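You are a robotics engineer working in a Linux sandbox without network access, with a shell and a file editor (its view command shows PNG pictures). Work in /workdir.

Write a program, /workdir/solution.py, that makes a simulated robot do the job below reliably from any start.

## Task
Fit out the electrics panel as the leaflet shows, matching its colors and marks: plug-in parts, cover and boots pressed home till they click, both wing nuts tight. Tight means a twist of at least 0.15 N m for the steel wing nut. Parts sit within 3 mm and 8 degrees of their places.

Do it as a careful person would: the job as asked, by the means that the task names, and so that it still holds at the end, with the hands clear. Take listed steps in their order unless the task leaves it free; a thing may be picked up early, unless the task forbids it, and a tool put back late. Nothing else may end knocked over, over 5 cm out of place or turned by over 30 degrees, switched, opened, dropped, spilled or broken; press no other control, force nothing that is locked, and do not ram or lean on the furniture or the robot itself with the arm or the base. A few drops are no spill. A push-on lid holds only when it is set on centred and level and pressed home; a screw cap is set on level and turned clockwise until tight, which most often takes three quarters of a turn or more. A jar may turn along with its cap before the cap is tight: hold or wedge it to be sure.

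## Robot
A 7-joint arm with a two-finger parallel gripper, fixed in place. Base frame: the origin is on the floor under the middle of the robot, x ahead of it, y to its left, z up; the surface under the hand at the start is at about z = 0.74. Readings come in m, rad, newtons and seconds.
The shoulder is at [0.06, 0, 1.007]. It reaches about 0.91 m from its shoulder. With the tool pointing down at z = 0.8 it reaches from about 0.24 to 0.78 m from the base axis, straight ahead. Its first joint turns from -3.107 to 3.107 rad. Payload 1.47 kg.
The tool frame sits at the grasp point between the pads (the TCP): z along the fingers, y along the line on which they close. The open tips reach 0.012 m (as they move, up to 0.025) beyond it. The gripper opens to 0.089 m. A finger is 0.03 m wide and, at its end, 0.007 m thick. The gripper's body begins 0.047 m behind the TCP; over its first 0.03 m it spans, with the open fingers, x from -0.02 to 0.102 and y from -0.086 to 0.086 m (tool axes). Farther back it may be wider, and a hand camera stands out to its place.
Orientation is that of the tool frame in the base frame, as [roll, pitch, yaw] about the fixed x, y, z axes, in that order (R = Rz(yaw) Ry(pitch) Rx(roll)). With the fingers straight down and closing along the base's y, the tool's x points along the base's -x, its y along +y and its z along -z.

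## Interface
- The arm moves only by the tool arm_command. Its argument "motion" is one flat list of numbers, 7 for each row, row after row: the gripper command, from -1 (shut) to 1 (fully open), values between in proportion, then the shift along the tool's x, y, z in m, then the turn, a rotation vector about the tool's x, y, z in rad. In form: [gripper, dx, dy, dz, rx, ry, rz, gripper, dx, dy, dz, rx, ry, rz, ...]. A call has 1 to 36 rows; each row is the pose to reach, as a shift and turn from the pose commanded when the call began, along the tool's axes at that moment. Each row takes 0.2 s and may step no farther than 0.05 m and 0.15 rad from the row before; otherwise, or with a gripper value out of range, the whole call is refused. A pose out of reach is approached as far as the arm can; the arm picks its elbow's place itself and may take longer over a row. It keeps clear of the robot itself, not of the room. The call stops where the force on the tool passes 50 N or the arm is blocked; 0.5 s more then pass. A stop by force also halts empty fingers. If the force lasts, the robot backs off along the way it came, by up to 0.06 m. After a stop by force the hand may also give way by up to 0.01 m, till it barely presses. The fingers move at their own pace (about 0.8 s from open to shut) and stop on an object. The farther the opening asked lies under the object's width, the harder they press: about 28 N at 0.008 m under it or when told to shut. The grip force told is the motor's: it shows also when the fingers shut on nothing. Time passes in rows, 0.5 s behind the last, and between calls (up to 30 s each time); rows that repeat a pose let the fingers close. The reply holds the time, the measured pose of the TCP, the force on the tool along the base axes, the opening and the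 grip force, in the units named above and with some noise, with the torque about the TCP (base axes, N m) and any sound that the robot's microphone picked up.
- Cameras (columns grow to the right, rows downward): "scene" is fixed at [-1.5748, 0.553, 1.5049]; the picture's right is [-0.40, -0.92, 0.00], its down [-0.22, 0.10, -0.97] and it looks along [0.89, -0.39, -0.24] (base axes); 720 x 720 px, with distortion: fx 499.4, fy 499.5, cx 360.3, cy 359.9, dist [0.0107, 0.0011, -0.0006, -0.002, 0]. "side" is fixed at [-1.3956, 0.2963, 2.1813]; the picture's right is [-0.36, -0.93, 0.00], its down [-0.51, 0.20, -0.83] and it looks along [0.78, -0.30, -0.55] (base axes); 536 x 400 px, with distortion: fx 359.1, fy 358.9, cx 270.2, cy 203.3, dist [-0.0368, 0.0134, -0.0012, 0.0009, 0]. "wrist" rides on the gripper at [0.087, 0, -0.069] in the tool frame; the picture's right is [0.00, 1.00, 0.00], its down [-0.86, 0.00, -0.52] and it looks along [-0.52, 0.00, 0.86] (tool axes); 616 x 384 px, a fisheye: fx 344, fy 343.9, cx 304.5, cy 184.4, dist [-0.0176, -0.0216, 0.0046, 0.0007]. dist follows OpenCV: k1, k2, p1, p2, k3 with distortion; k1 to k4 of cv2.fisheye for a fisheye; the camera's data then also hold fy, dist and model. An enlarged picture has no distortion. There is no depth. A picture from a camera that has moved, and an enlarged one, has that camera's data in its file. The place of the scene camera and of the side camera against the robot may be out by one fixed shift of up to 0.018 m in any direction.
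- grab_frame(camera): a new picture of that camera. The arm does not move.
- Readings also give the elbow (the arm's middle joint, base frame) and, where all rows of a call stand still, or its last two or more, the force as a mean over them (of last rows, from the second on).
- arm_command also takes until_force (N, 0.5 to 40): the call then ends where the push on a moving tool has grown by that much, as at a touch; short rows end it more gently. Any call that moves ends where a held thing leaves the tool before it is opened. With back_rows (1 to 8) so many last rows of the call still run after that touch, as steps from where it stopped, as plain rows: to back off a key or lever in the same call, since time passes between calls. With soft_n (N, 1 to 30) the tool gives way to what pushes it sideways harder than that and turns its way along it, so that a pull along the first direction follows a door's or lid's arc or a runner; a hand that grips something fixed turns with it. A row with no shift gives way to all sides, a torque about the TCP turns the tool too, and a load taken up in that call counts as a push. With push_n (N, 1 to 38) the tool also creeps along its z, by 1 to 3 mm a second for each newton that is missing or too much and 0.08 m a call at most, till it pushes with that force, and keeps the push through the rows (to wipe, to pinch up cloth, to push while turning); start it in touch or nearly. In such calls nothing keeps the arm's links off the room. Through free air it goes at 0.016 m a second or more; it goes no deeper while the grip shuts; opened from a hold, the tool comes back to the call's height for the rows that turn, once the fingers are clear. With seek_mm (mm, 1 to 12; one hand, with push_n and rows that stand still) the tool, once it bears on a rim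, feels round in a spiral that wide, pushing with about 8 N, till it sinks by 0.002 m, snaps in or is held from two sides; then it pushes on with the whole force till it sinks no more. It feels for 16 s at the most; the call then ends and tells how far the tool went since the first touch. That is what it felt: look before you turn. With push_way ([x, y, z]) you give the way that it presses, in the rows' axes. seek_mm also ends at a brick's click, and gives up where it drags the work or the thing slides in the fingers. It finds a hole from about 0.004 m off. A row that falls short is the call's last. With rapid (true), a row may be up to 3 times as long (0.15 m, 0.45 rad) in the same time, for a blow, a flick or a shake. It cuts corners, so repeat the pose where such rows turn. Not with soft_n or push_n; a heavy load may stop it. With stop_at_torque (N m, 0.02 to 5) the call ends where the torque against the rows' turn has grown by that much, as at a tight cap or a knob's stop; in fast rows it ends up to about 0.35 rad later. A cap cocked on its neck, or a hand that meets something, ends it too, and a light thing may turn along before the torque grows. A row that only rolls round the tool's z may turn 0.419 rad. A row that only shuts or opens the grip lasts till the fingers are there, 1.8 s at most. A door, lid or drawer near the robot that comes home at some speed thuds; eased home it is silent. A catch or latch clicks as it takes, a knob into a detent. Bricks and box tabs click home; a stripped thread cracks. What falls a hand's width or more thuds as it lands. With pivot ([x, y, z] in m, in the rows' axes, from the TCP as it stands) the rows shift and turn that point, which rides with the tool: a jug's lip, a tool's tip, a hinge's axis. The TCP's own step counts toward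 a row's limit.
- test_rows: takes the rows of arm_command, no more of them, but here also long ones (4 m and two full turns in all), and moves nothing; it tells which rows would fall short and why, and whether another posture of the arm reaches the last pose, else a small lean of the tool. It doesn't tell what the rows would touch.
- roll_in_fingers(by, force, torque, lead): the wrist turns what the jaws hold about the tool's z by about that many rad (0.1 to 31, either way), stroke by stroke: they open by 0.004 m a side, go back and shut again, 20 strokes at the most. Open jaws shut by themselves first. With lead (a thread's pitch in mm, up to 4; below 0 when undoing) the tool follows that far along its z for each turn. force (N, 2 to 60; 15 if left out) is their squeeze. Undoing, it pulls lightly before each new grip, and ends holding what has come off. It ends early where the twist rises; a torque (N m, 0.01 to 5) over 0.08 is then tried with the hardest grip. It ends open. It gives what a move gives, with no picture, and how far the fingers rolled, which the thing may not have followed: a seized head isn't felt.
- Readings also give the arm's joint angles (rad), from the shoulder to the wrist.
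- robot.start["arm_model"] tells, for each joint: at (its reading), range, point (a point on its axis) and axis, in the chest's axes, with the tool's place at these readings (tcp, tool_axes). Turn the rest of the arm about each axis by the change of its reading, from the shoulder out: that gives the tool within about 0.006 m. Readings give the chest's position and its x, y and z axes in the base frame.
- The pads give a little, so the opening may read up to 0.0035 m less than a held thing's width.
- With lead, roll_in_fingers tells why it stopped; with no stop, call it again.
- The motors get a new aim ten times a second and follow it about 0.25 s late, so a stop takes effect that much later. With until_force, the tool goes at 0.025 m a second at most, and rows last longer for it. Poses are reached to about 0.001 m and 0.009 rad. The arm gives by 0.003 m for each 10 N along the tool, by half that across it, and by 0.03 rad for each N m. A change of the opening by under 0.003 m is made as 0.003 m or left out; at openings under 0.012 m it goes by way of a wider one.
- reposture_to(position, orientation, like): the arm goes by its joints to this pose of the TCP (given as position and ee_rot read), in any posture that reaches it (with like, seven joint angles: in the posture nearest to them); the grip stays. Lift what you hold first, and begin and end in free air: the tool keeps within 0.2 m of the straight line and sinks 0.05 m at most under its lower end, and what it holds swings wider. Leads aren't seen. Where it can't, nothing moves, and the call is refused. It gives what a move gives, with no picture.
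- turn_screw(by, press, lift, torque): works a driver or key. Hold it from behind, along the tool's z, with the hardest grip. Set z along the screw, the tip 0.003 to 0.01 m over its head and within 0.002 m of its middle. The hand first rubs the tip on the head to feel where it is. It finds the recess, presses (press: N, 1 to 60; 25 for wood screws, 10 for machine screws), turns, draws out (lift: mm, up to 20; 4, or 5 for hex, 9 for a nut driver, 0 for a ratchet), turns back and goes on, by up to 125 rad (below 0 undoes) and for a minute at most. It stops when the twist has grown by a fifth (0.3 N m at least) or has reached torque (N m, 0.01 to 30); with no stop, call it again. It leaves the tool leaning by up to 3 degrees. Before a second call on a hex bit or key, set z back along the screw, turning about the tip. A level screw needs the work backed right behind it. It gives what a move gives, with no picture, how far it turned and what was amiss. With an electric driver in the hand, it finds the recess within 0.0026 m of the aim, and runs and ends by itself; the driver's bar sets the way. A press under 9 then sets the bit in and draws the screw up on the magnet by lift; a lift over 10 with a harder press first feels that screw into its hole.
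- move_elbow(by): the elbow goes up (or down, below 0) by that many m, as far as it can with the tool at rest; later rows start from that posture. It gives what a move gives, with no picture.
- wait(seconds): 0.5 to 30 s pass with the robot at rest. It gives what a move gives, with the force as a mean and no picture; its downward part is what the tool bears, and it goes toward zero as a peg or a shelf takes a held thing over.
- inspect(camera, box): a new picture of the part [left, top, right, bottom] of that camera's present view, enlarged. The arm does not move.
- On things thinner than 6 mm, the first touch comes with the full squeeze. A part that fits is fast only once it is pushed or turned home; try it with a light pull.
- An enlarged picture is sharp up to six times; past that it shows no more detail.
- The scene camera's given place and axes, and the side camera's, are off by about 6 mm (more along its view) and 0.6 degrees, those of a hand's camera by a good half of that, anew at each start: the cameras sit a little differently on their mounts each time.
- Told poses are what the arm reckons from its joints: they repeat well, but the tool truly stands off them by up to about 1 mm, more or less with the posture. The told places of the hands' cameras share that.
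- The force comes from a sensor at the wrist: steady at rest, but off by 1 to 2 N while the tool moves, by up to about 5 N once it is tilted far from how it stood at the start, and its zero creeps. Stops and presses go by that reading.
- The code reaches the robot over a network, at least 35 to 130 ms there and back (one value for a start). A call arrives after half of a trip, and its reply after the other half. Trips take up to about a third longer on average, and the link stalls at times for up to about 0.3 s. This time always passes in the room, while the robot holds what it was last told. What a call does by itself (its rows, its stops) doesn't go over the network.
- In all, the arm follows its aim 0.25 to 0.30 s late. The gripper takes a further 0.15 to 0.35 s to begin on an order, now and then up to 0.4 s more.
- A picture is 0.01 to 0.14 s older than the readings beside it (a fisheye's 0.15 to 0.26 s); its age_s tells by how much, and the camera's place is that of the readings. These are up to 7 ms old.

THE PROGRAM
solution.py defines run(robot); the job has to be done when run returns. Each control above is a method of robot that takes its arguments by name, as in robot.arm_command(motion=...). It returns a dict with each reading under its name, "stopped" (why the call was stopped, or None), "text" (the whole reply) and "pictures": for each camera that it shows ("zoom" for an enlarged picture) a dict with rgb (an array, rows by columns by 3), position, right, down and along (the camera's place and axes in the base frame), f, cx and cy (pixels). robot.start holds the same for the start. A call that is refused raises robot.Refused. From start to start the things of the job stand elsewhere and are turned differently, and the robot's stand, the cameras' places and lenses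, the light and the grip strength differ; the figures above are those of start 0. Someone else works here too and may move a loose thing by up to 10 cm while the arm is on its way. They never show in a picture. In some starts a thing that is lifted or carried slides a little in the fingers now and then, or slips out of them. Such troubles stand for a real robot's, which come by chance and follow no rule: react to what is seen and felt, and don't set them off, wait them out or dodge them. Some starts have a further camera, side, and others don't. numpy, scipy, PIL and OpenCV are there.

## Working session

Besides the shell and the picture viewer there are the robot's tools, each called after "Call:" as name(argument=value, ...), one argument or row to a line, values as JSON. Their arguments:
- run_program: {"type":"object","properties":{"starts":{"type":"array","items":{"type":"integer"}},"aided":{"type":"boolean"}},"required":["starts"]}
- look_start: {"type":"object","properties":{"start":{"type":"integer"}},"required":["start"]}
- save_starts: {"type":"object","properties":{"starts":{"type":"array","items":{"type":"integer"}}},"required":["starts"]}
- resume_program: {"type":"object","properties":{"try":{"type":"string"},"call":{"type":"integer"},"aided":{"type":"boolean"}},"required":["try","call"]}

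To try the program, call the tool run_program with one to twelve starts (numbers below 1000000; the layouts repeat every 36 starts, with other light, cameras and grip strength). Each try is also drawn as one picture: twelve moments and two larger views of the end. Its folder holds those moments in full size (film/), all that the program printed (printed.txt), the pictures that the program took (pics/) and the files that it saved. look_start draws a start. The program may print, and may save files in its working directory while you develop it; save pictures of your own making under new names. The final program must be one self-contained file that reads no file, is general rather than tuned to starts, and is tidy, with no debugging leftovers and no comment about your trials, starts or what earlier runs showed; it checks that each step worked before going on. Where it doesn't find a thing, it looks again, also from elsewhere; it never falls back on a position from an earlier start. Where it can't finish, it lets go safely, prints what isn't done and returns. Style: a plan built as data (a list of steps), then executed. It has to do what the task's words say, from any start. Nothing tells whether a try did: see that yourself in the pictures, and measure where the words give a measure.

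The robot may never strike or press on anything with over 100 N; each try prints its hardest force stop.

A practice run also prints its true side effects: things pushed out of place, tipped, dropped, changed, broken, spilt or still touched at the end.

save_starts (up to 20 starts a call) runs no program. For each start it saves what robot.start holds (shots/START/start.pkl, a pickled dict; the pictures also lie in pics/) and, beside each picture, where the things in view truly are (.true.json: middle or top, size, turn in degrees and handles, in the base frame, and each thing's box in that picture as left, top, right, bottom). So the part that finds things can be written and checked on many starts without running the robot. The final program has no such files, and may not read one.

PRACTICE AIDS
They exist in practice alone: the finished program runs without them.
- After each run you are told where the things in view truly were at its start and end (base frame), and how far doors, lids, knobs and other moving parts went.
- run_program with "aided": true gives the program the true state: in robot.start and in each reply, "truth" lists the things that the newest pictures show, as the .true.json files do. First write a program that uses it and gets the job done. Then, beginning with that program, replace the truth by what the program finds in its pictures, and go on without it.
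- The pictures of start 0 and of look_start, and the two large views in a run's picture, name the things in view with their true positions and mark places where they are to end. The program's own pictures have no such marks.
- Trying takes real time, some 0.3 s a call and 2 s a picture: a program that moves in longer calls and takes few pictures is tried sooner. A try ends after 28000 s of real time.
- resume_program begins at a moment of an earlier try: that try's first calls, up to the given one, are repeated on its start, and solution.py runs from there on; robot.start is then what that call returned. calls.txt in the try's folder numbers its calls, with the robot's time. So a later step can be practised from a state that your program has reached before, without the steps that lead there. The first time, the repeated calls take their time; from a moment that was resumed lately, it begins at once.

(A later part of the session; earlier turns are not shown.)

```bash
cd /workdir; cat src/40_arm.py src/50_bench.py
```

```text
# ---------------------------------------------------------------- the arm

LENS = shift(87, 0, -69) @ spin(-0.5428 * Y) @ spin(90 * DEG * Z)
TABLE, MAST, LEAST_BEND = 740.0, np.array([-95.0, 160.0]), 0.62


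def hand_pose(point, face, lean=0.0):
    """The tool at a point with its camera on the side `face` and its fingers pointing that way by `lean`."""
    return frame(level(face), -Z, point) @ spin(lean * Y)


class Chain:
    """The arm's kinematics."""

    def __init__(self, start):
        model = start['arm_model']
        axes, origin = np.array(start['chest axes']).T, np.array(start['chest position']) * 1000
        self.zero = np.array(model['at'])
        self.bounds = np.array(model['range']) + np.outer([0.12] * 6 + [0.27], (1, -1))
        self.bounds[3, 0] = LEAST_BEND
        self.points = np.array(model['point']) * 1000 @ axes.T + origin
        self.axes = unit(model['axis']) @ axes.T
        self.tool = shift(axes @ np.array(model['tcp']) * 1000 + origin)
        self.tool[:3, :3] = Rotation.from_matrix(axes @ np.array(model['tool_axes']).T).as_matrix()

    def forward(self, q):
        T, points, axes = np.eye(4), [], []
        for point, axis, angle in zip(self.points, self.axes, q - self.zero):
            points.append(carry(T, point))
            axes.append(T[:3, :3] @ axis)
            joint = spin(axis * angle)
            joint[:3, 3] = point - joint[:3, :3] @ point
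            T = T @ joint
        return T @ self.tool, np.array(points), np.array(axes)

    def converge(self, goal, q, bounds, pull=0.0):
        """The posture within bounds that comes nearest to a pose, and whether it gets there."""
        pull, settled = np.diag([0, 0, 2e-4, 0, 1e-5, 0, 0]) * pull, False
        for _ in range(40):
            T, points, axes = self.forward(q)
            error = np.r_[(goal[:3, 3] - T[:3, 3]) / 300, cv2.Rodrigues(goal[:3, :3] @ T[:3, :3].T)[0].ravel()]
            if settled:
                break
            J = np.hstack([cross(axes, T[:3, 3] - points) / 300, axes]).T
            for _ in range(2):
                step = np.linalg.solve(J.T @ J + pull + 1e-3 * np.eye(7), J.T @ error - pull @ q)
                J = J * ~np.where(step > 0, q >= bounds[:, 1], q <= bounds[:, 0])
            before, q = q, np.clip(q + step / max(1.0, np.abs(step).max() / 0.5), *bounds.T)
            settled = np.abs(q - before).max() < 0.005
        return q, np.linalg.norm(error) < 0.004 and self.free(points)

    def solve(self, goal, near=None):
        """Joint angles with the elbow up (or near given ones) and every joint well inside its range, or None."""
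        wrist = carry(goal, (0, 0, -250)) - self.points[0]
        if np.linalg.norm(wrist) > 790:
            return None
        if near is None:
            near = np.array([heading(wrist), 0.2, 0, 1.4, 0, 1.2, 0])
            near = self.converge(goal, near, np.vstack([self.bounds[:6], (-9, 9)]), 1.0)[0]
            near[6] = (near[6] + np.pi) % (2 * np.pi) - np.pi
        q, there = self.converge(goal, np.clip(near, *self.bounds.T), self.bounds)
        return q if there else None

    def reaches(self, *poses):
        """Whether the arm gets to all these poses with its elbow well up, and in much the same posture."""
        postures = list(itertools.takewhile(lambda q: q is not None and abs(q[2]) < 0.45, map(self.solve, poses)))
        return len(postures) == len(poses) and np.ptp(postures, axis=0).max() < 0.9

    @staticmethod
    def free(points):
        """Whether the elbow keeps clear of the camera mast on the robot's stand, and the wrist of the things on the table."""
        return np.linalg.norm(points[3, :2] - MAST) > 85 and points[5, 2] > TABLE + 150

    def above(self, T, height, near):
        """A pose at a height over another, drawn toward the middle of the arm's reach if need be, and its posture."""
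        outward = (T[:3, 3] - self.points[0]) * (1, 1, 0)
        inward = unit(outward) * np.sign(450 - np.linalg.norm(outward))
        rise = max(height - T[2, 3], 0)
        for share in (0, 0.3, 0.6, 1) if rise else (0,):
            pose = shift(rise * Z + share * min(rise, 150) * inward) @ T
            posture = self.solve(pose, near)
            if posture is not None:
                return pose, posture
        return T, near

    def swing(self, first, last, depth=2):
        """Postures that lead from one to another without the tool sagging or swinging wide."""
        A, B, M = (self.forward(q)[0] for q in (first, last, (first + last) / 2))
        off = M[:3, 3] - (A[:3, 3] + B[:3, 3]) / 2
        if depth and (not -25 < off[2] < 50 or np.linalg.norm(off) > 120):
            middle = self.solve(shift(-off[2] * Z) @ M, (first + last) / 2)
            if middle is not None:
                return self.swing(first, middle, depth - 1) + self.swing(middle, last, depth - 1)
        return [last]


class Trouble(Exception):
    """A step didn't go as planned."""


class Arm:
    """Moves the tool to poses and takes pictures."""

    def __init__(self, robot):
        self.robot, self.chain = robot, Chain(robot.start)
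        self.mount, self.sounds = np.eye(4), []
        self.lens = robot.start['pictures']['wrist']
        self.read(robot.start)
        self.aim, self.opening, self.seat = self.pose, self.gap, inverse(self.pose) @ camera_pose(self.lens)

    def read(self, reply):
        self.reply, self.still = reply, False
        self.pose = shift(np.array(reply['position']) * 1000)
        self.pose[:3, :3] = Rotation.from_euler('xyz', reply['ee_rot']).as_matrix()
        self.gap, self.force = reply['finger_gap'] * 1000, np.array(reply['ft_force'])
        self.torque, self.joints = np.array(reply['torque']), np.array(reply['joint angles'])
        self.sounds += [line for line in reply['text'].splitlines() if line.startswith('heard')]

    def clicked(self):
        return any(word in sound for sound in self.sounds for word in ('snap', 'click'))

    def send(self, poses, **options):
        """Goes through poses; tells whether it came to the end of them."""
        grip = float(np.clip(self.opening / 44.4 - 1, -1, 1))
        for chunk in (poses[first:first + 36] for first in range(0, len(poses), 36)):
            rows = [inverse(self.aim) @ T for T in chunk]
            motion = [float(value) for T in rows for value in (grip, *T[:3, 3] / 1000, *rotvec(T))]
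            self.read(self.robot.arm_command(motion=motion, **options))
            if self.reply['stopped'] or 'out of reach' in self.reply['text']:
                self.aim = self.pose
                return False
            self.aim = chunk[-1]
        return True

    def line(self, goal, step=20.0, turn=0.1, rest=0, **options):
        return self.send(between(self.aim, goal, step, turn) + [goal] * rest, **options)

    def touch(self, goal, force, step=2.5):
        """Goes straight toward a pose until something resists; tells how far short of it the tool is."""
        way, lag = unit(goal[:3, 3] - self.aim[:3, 3]), self.aim[:3, 3] - self.pose[:3, 3]
        start, goal = (shift(lag - (lag @ way) * way) @ T for T in (self.aim, goal))
        self.send(between(start, goal, step, 0.1), until_force=force)
        short = (goal[:3, 3] - self.pose[:3, 3]) @ way
        if self.reply['stopped']:
            self.aim = shift(-short * way) @ goal
        return short

    def push(self, floor, limit):
        """Bears straight down till there is a click, the force is at its limit or the tool is at the floor."""
        self.rest()
        start, zero = self.aim, self.force
        while not self.clicked() and self.pose[2, 3] > floor and (self.force - zero)[2] < limit - 2:
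            force = self.force - zero
            ease = np.clip(force[:2] / 7, -1, 1) * (force[2] > 4)
            if not self.line(shift(*ease, -np.clip((limit - force[2]) / 3.5, 1.2, 2.4)) @ self.aim, rest=1):
                break
        self.rest()
        self.line(shift((self.pose[2, 3] - start[2, 3]) * Z) @ start)
        return self.clicked()

    def twist(self, angle, descent, step, torque):
        """Rolls the tool along a thread; tells whether it came to the end before the torque grew too much."""
        start, shares = self.aim, np.linspace(0, 1, 2 + int(abs(angle) / step))[1:]
        return self.send([start @ shift(k * descent * Z) @ spin(k * angle * Z) for k in shares], stop_at_torque=torque)

    def grip(self, opening):
        if opening != self.opening:
            self.opening = opening
            self.send([self.aim] * 2)

    def gripping(self):
        return self.gap > max(self.opening, 0) + 1.3

    def route(self, goal, obstacles, load):
        """The lowest free way to a pose: where to rise to, and the postures from there."""
        chain, hand = self.chain, joined([hand_boxes(round(self.gap)), *load])
        posture = chain.solve(goal)
        for room, height in itertools.product((12, 4), TABLE + np.array([0, 60, 90, 130, 180, 240, 320, 400])):
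            if posture is None:
                break
            (start, first), (end, last) = chain.above(self.aim, height, self.joints), chain.above(goal, height, posture)
            stops = chain.swing(first, last)
            way = (chain.forward(q) for a, b in zip([first] + stops, stops)
                   for q in np.linspace(a, b, 2 + int(abs(b - a).max() / 0.07)))
            slants = [T for A, B in ((self.aim, start), (goal, end)) if np.linalg.norm((A - B)[:2, 3]) > 1
                      for T in between(A, B, 12, 1)]
            if all(chain.free(points) and clearance(moved(hand, T), obstacles, horizon=13)[0] > room for T, points, _ in way) \
                    and all(clearance(moved(hand, T), obstacles)[0] > 2 for T in slants):
                return start, stops
        raise Trouble('there is no free way')

    def travel(self, goal, obstacles, load=()):
        distance, angle = apart(self.aim, goal)
        if distance > 8 or angle > 0.15:
            start, stops = self.route(goal, obstacles, load)
            if start[2, 3] > self.aim[2, 3] + 1:
                self.line(start, step=30)
                self.confirm(start)
            for posture in stops:
                self.reposture(posture, goal)
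        if not np.allclose(self.aim, goal, atol=1e-3):
            self.line(goal, step=30)
            self.confirm(goal)

    def reposture(self, posture, goal, depth=2):
        """Goes to a posture by the joints, in two legs where the arm won't do it in one."""
        T = self.chain.forward(posture)[0]
        T = goal if apart(T, goal)[0] < 5 else T
        try:
            self.read(self.robot.reposture_to(position=(T[:3, 3] / 1000).tolist(), like=posture.tolist(),
                                              orientation=Rotation.from_matrix(T[:3, :3]).as_euler('xyz').tolist()))
        except self.robot.Refused as refusal:
            if not depth:
                raise Trouble(f'the arm refused a move ({refusal})')
            for leg in ((self.joints + posture) / 2, posture):
                self.reposture(leg, goal, depth - 1)
        self.aim = T
        self.confirm(T)

    def confirm(self, goal):
        distance, angle = apart(self.pose, goal)
        if distance > 6 or angle > 0.06 or self.reply['stopped']:
            self.aim = self.pose
            raise Trouble(f'the arm fell short ({self.reply["stopped"]})')

    def rest(self):
        if not self.still:
            self.read(self.robot.wait(seconds=0.5))
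            self.still = True

    def camera(self):
        return self.pose @ self.seat @ self.mount

    def pixel(self, points):
        """Where points lie in the wrist camera's fisheye picture."""
        local = carry(inverse(self.camera()), points)
        angle = np.arctan2(np.linalg.norm(local[..., :2], axis=-1), local[..., 2])
        bent = angle * np.polyval([*self.lens['dist'][::-1], 1], angle ** 2)
        return unit(local[..., :2]) * bent[..., None] * self.lens['f'] + (self.lens['cx'], self.lens['cy'])

    def picture(self, points, margin=0.0):
        """An enlarged picture that holds these points."""
        self.rest()
        points = np.atleast_2d(points)
        pixels = self.pixel(points)
        margin *= self.lens['f'] / np.linalg.norm(points.mean(0) - self.camera()[:3, 3])
        size = np.array(self.lens['rgb'].shape[1::-1])
        low = np.clip(pixels.min(0) - margin, 0, size - 20)
        high = np.clip(pixels.max(0) + margin, low + 20, size)
        return self.robot.inspect(camera='wrist', box=[float(v) for v in (*low, *high)])['pictures']['zoom']


def between(A, B, step, turn):
    """Poses from A to B, without A."""
    distance, angle = apart(A, B)
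    count = max(1, int(np.ceil(max(distance / step, angle / turn))))
    way, twist = B[:3, 3] - A[:3, 3], rotvec(inverse(A) @ B)
    return [shift(way * k / count) @ A @ spin(twist * k / count) for k in range(1, count + 1)]


# ---------------------------------------------------------------- what is where

SURE, LIKELY, FAINT, GLIMPSE = 0.4, 0.33, 0.26, 0.19


class Thing:
    def __init__(self, name, pose=None):
        self.name, self.kind, self.pose = name, KINDS[name], pose
        self.shape, self.fixed, self.handled, self.jammed = self.kind.shape, False, False, False
        self.last, self.haunts, self.guesses, self.enough = None, [], [], SURE

    def lose(self):
        if self.pose is not None:
            self.last, self.haunts, self.pose = self.pose, [self.middle()], None

    def middle(self):
        return carry(self.pose, self.shape.middle)


class Bench:
    """The things on the table, and the looking that keeps track of them."""

    def __init__(self, arm):
        self.arm, self.tint = arm, None
        self.panel = Thing('panel')
        self.panel.fixed = True
        self.things = [self.panel]

    def known(self, *without):
        return [thing for thing in self.things if thing.pose is not None and thing not in without]

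    def named(self, name):
        return next(thing for thing in self.things if thing.name == name)

    def others(self, *without):
        return [(thing.shape, thing.pose) for thing in self.known(*without)]

    def table(self):
        return TABLE if self.panel.pose is None else self.panel.pose[2, 3]

    def obstacles(self, *without):
        top = (np.array([[0, 0, self.table() - 100]]), np.eye(3)[None], np.array([[2000, 2000, 100]]))
        return joined([top, self.clutter(*without)]) if self.known(*without) else top

    def clutter(self, *without):
        """Boxes round the things, with some room to spare sideways: more for loose ones than for fitted ones."""
        things = self.known(*without)
        centres, axes, halves = joined([moved(thing.shape.cases, thing.pose) for thing in things])
        spare = np.concatenate([[1.0 if thing.fixed else 2.0] * len(thing.shape.corners) for thing in things])
        return centres, axes, halves + spare[:, None] * (np.abs(axes[:, 2]) < 0.95)

    def view(self, points, margin):
        arm = self.arm
< truncated lines 316-326 >
...(towards) * np.sin(slant) + Z * np.cos(slant)) - carry(T, LENS[:3, 3])
            if abs(slant) > 56 * DEG or clearance(moved(hand_boxes(89), T), obstacles, horizon=16)[0] < 15:
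                continue
            if self.arm.chain.reaches(T):
                try:
                    return self.arm.travel(T, obstacles)
                except Trouble:
                    continue
        raise Trouble('the camera cannot get there')

    def find_panel(self):
        kind = self.panel.kind
        for angle in (20, 60, -25, 105, -70):
            point = 520 * level(angle * DEG) + TABLE * Z
            self.face(point, 560, angle * DEG, 0)
            view = self.view(point, 300)
            rough = [T for _, spot, _ in blobs(KINDS['ignition unit'], view, TABLE + DECK, 3)
                     for _, T in sweep(kind, view, shift(spot - DECK * Z), 110)[:2]]
            rated = ranked((rating(kind, T, [view]), T) for T in (settle(kind, T, [view]) for T in rough))
            if rated and rated[0][0] > 0.45:
                T = rated[0][1]
                self.panel.pose = frame(level(heading(T[:3, 0])), Z, T[:3, 3])
                return
        raise Trouble('the panel is nowhere to be seen')

    def calibrate(self):
        """Measures the panel's place and the camera's seat from four sides."""
        arm, views, fingers = self.arm, [], []
        centre, ahead = carry(self.panel.pose, (0, 0, 15)), heading(self.panel.pose[:3, 0])
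        for side, tilt in ((115, 38), (0, 0), (0, 35), (-115, 38)):
            self.face(centre, 380, ahead + side * DEG, tilt * DEG)
            views.append(self.view(centre, 140))
        self.face(carry(self.panel.pose, (60, -330, 0)), 300, ahead, 0)
        for gap in (24, 70):
            arm.grip(gap)
            view = self.view(carry(arm.pose, (0, 0, 5)), gap / 2 + 18)
            view.cover = []
            fingers.append((view, hand_shape(round(arm.gap, 1)), arm.pose, None))
        self.measure(views, fingers)

    def measure(self, views, fingers):
        kind, mount, T = self.panel.kind, self.arm.mount, self.panel.pose
        for _ in range(2):
            shown = [fit(PANEL, align(kind, T, view, 28), [view], (8, 8, 8, 2, 2, 2), (5, 4, 3, 2, 1.5, 1)) for view in views]
            sightings = [(view, PANEL, None, inverse(view.pose) @ pose) for view, pose in zip(views, shown)]
            mount, T = fit_mount(sightings, mount, T, (40, 10, 3))
        mount, T = fit_mount([(view, PANEL, None, None) for view in views] + fingers, mount, T, (3, 2, 1.5, 1, 0.7, 0.5))
        if min(rating(kind, T, [view]) for view in views) < 0.55:
            raise Trouble('the panel could not be measured')
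        self.arm.mount, self.panel.pose = mount, T

    def floor(self, thing, point):
        """The height of what a thing would lie on at a point."""
        if thing.shape.radius > 60 and not thing.handled:
            rest = self.named('rest').pose
            on_rest = rest is None or np.linalg.norm(carry(rest, (-30, 0, 0))[:2] - point[:2]) < 50
            return self.table() + RIB * (on_rest and thing.name in ('pad', 'bar'))
        bearers = [other for other in self.known(thing) if other.fixed or other.name in ('rest', 'rack', 'cradle')]
        centres, axes, halves = joined([moved(other.shape.cases, other.pose) for other in bearers])
        local = np.einsum('kij,ki->kj', axes, np.c_[point[:2] - centres[:, :2], np.zeros(len(centres))])
        tops = centres[:, 2] + (np.abs(axes[:, 2]) * halves).sum(1)
        return tops[(np.abs(local) < halves).all(1)].max(initial=self.table())

    def landing(self, thing, eye, point):
        """Where the line of sight to a point first meets a thing lying on what is there."""
        rise = point[2] - self.floor(thing, np.zeros(3))
        for height in np.arange(105, 0, -3) if thing.handled else ():
            spot = point + (eye - point) * height / (eye - point)[2]
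            if self.floor(thing, spot) + rise > spot[2]:
                return spot
        return point

    def grounded(self, thing):
        """A thing's pose, set level and exactly on what it lies on if its measured one is near to that."""
        middle, T = thing.middle(), thing.kind.levelled(thing.pose)
        square = apart(T, thing.pose)[1] < 9 * DEG
        T = T if square else thing.pose
        foot = T[:3, 3] if thing.kind.firm and T[2, 2] > 0.98 else min(carry(T, thing.shape.hull), key=lambda point: point[2])
        sunk = self.floor(thing, middle if square else foot) - foot[2]
        return shift(sunk * Z) @ T if -4 < sunk < (8 if thing.shape.radius > 60 and not thing.handled else 3) else T

    def grounds(self, thing, point):
        """What a thing near a point may lie on: each level that is there, and a ramp where it can lean on a low edge."""
        ways = np.array([X, Y, -X, -Y]) @ self.panel.pose[:3, :3].T
        floors = np.array([self.floor(thing, point + 8 * way) for way in ways]).round(1)
        grounds = [shift(*point[:2], floor) for floor in set(floors)]
        if 3 < np.ptp(floors) < 8:
            uphill = unit((floors - floors.min()) @ ways)
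            grounds.append(shift(*point[:2], floors.max() - 2) @ spin(24 * DEG * cross(uphill, Z)))
        return grounds

    def guess(self, thing, view, views, point, reach):
        """The likeliest pose in which a thing may lie near a point, with its rating."""
        kind, others = thing.kind, self.others(thing)
        views = [v for v in views if v is view or v.holds(v.project(point), -thing.shape.radius * v.scale(point) / 2)]
        poses = [(odds, settle(kind, T, views, others, 5.0 if len(views) > 1 else 0.5))
                 for ground in self.grounds(thing, point) for odds, T in sweep(kind, view, ground, reach, others)]
        return ranked((odds * self.credit(thing, T, views), T) for odds, T in poses)[0]

    def places(self, thing, views, count):
        """The places, so many on the panel and so many off it, where the views show most of a thing's paint."""
        kind, places = thing.kind, []
        top = self.floor(thing, np.zeros(3)) + carry(kind.rests[0], kind.shape.hull)[:, 2].max() * 0.8
        masks = [(other.shape, other.pose) for other in self.known(thing, self.panel)
                 if not thing.handled or other.kind.paint == kind.paint or other.shape.radius < 20]
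        masks += [] if thing.handled else [(SOCKET_ROW, self.panel.pose)]
        spots = [(merit * (1 - np.abs(view.project(point) / view.rgb.shape[0] - 0.5).max() ** 4 * 8), point, bare, view)
                 for view in views for merit, point, bare in blobs(kind, view, top, 20, masks)]
        for _, point, bare, view in ranked(spots):
            x, y, _ = carry(inverse(self.panel.pose), point)
            inside = abs(x) < 108 and abs(y - 3) < 162
            near = any(np.linalg.norm(point - other) < 0.8 * kind.shape.radius for other, _ in places)
            if (inside or bare > 0.2) and not near and sum(inside == where for _, where in places) < count:
                places.append((point, inside))
                yield self.landing(thing, view.eye, point), view

    def candidates(self, thing, views, count, wanted=1):
        """Rated poses of a thing at the likely places, till there are as many plain sightings as are wanted."""
        found, plain = [], []
        for point, view in self.places(thing, views, count):
            merit, T = self.guess(thing, view, views, point, 0.75 * thing.shape.radius)
            found.append((merit, T))
            if merit > 0.56 and not self.clashes(thing, T) and all(apart(T, other)[0] > 30 for other in plain):
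                plain.append(T)
            if len(plain) == wanted:
                break
        return found

    def take_stock(self, things, views):
        """Finds things in the views, giving each place to the sort that fits it best; tells which are in doubt."""
        sorts, sure = {thing.name: thing for thing in things}, []
        found = [(merit, T, name) for name, sort in sorts.items() for merit, T in
                 self.candidates(sort, views, 3 if sort.shape.radius > 30 else 8, sum(t.name == name for t in things))]
        for merit, T, name in ranked(found):
            thing = next((thing for thing in things if thing.name == name and thing.pose is None), None)
            if thing and merit > 0.18 and not self.clashes(thing, T):
                thing.pose = T
                sure += [thing] * int(merit > SURE)
        return [thing for thing in things if thing not in sure]

    def clashes(self, thing, T):
        """Whether a thing at this pose would lie deep inside another."""
        core, depth = moved(thing.shape.cases, T), max(4.5, thing.shape.radius / 4)
        return any(clearance(core, moved(other.shape.cases, other.pose))[0] < -depth
                   or np.linalg.norm(other.middle() - carry(T, thing.shape.middle)) < 5 for other in self.known(thing))

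    def credit(self, thing, T, views):
        """A pose's rating, lowered where it is mostly hidden or may be just a printed mark of the thing's colour."""
        kind, others = thing.kind, self.others(thing)
        marks = np.vstack([carry(other.pose, other.shape.spots[0][other.shape.spots[3] == kind.paint])
                           for other in self.known(thing) if other.fixed and other.kind.paint != kind.paint])
        body = carry(T, kind.shape.spots[0][kind.shape.spots[3] == kind.paint].mean(0))
        printed = (np.linalg.norm((marks - body) * (1, 1, 0.15), axis=1) < 5.6).any()
        return rating(kind, T, views, others) * exposure(kind.shape, T, views, others) * (0.6 if printed else 1.0)

    def overlook(self):
        """Pictures of the whole table from above."""
        views = []
        for k, y in enumerate((-440, -220, 0, 220, 440)):
            for x in (-120, 130)[::1 if k % 2 else -1]:
                point = carry(self.panel.pose, (x, y, 0))
                self.face(point, 520, heading(point), 0)
                views.append(self.view(point, 165))
                views[-1].discount(PANEL, self.panel.pose)
        return views

    def survey(self, groups):
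        """Finds all things, one group after the other, and looks closely at those in doubt."""
        views, doubtful = self.overlook(), []
        self.tint = np.median([view.tint for view in views], axis=0)
        for view in views:
            view.tint = self.tint
        self.things = [self.panel, Thing('leaflet', find_leaflet(self.panel.pose, views)), Thing('rest')]
        for names in groups:
            self.things += [Thing(name) for name in names]
            doubtful += self.take_stock(self.things[-len(names):], views)
            if 'bar' in names:
                self.infer_rest()
        for thing in doubtful:
            with contextlib.suppress(Trouble):
                self.locate(thing)

    def infer_rest(self):
        """The wooden rest is mostly hidden, but the pad and the bar on it tell where it is."""
        pad, bar = self.named('pad').pose, self.named('bar').pose
        if pad is None or bar is None:
            raise Trouble('the pad and the bar are not to be seen')
        side = np.sign(pad[:3, 1] @ (pad - bar)[:3, 3])
        self.named('rest').pose = frame(level(heading(side * pad[:3, 1])), Z, np.r_[pad[:2, 3], self.table()])

    def refine(self, thing, T, views):
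        """The rating and pose of the best fit near a pose, among those that look alike."""
        kind, others = thing.kind, self.others(thing)
        rough = fit(kind.shape, T, views, (6, 6, 6, 10, 10, 10), (6, 4, 3, 2, 1), others)
        starts = [(pose, (3, 3, 3, 8, 8, 8), 0.0) for pose in (T, *kind.lookalikes(rough))]
        starts += [(kind.levelled(pose), (3, 3, 3, 0.1, 0.1, 8), 0.05) for pose, _, _ in starts]
        poses = [(fit(kind.shape, T, views, slack, (3, 2, 1.4, 1, 0.6, 0.4), others), bonus) for T, slack, bonus in starts]
        return ranked((self.credit(thing, T, views) + bonus, T) for T, bonus in poses)[0]

    def examine(self, thing):
        """Looks at a thing closely from two sides, measures its pose and rates it."""
        middle, radius = thing.middle(), thing.shape.radius
        lying = abs(thing.pose[2, 2]) < 0.7
        side, views = heading(thing.pose[:3, 2] if lying else middle), []
        turn = 100 * DEG * np.sign(np.sin(heading(middle) - side) + 1e-9)
        for towards in (side, side + turn):
            self.face(middle, 190 + 1.5 * radius, towards, 32 * DEG)
            views.append(self.view(middle, radius + 10))
            views[-1].discount(PANEL, self.panel.pose)
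        merit, thing.pose = self.refine(thing, thing.pose, views)
        if merit < 0.6:
            other = self.refine(thing, self.guess(thing, views[0], views, middle, 0.7 * radius)[1], views)
            merit, thing.pose = other if other[0] > merit + 0.06 else (merit, thing.pose)
        thing.pose = self.grounded(thing)
        return merit

    def search(self, thing, point):
        """Candidates for a thing round a point."""
        views = []
        for turn in (-70, 70):
            self.face(point, 450, heading(point) + turn * DEG, 14 * DEG)
            views.append(self.view(point, 135 + thing.shape.radius))
            views[-1].discount(PANEL, self.panel.pose)
        return [self.guess(thing, views[0], views, point, thing.shape.radius)] + self.candidates(thing, views, 6, 2)

    def leads(self, thing):
        """Poses worth a close look: where a thing was, near there, and then anywhere on the table."""
        if thing.last is not None:
            yield thing.last
        for point in thing.haunts + [None]:
            found = self.candidates(thing, self.overlook(), 10, 3) if point is None \
                else self.search(thing, np.r_[point[:2], self.floor(thing, point)])
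            yield from [T for merit, T in ranked(found) if merit > 0.18 and not self.clashes(thing, T)][:3]

    def locate(self, thing):
        """Makes sure of where a thing lies, settling for a faint likeness only when there is no better one."""
        thing.lose()
        seen = []
        for T in self.leads(thing):
            if any(apart(T, other)[0] < 3 and apart(T, other)[1] < 0.3 for _, other in seen):
                continue
            thing.pose = T
            merit = self.examine(thing)
            seen.append((merit, thing.pose))
            expected = T is thing.last and np.linalg.norm(thing.middle() - carry(T, thing.shape.middle)) < 5
            if merit > (thing.enough if expected else max(thing.enough, LIKELY) if T is thing.last else SURE):
                return
            thing.pose = None
        faint = [(merit * 0.7 ** sum(apart(T, old)[0] < 10 for old in thing.guesses), merit, T)
                 for merit, T in seen if merit > FAINT]
        if not faint:
            raise Trouble(f'the {thing.name} is nowhere to be seen')
        _, merit, thing.pose = ranked(faint)[0]
        thing.guesses.append(thing.pose)
        thing.enough = 0.85 * merit
```

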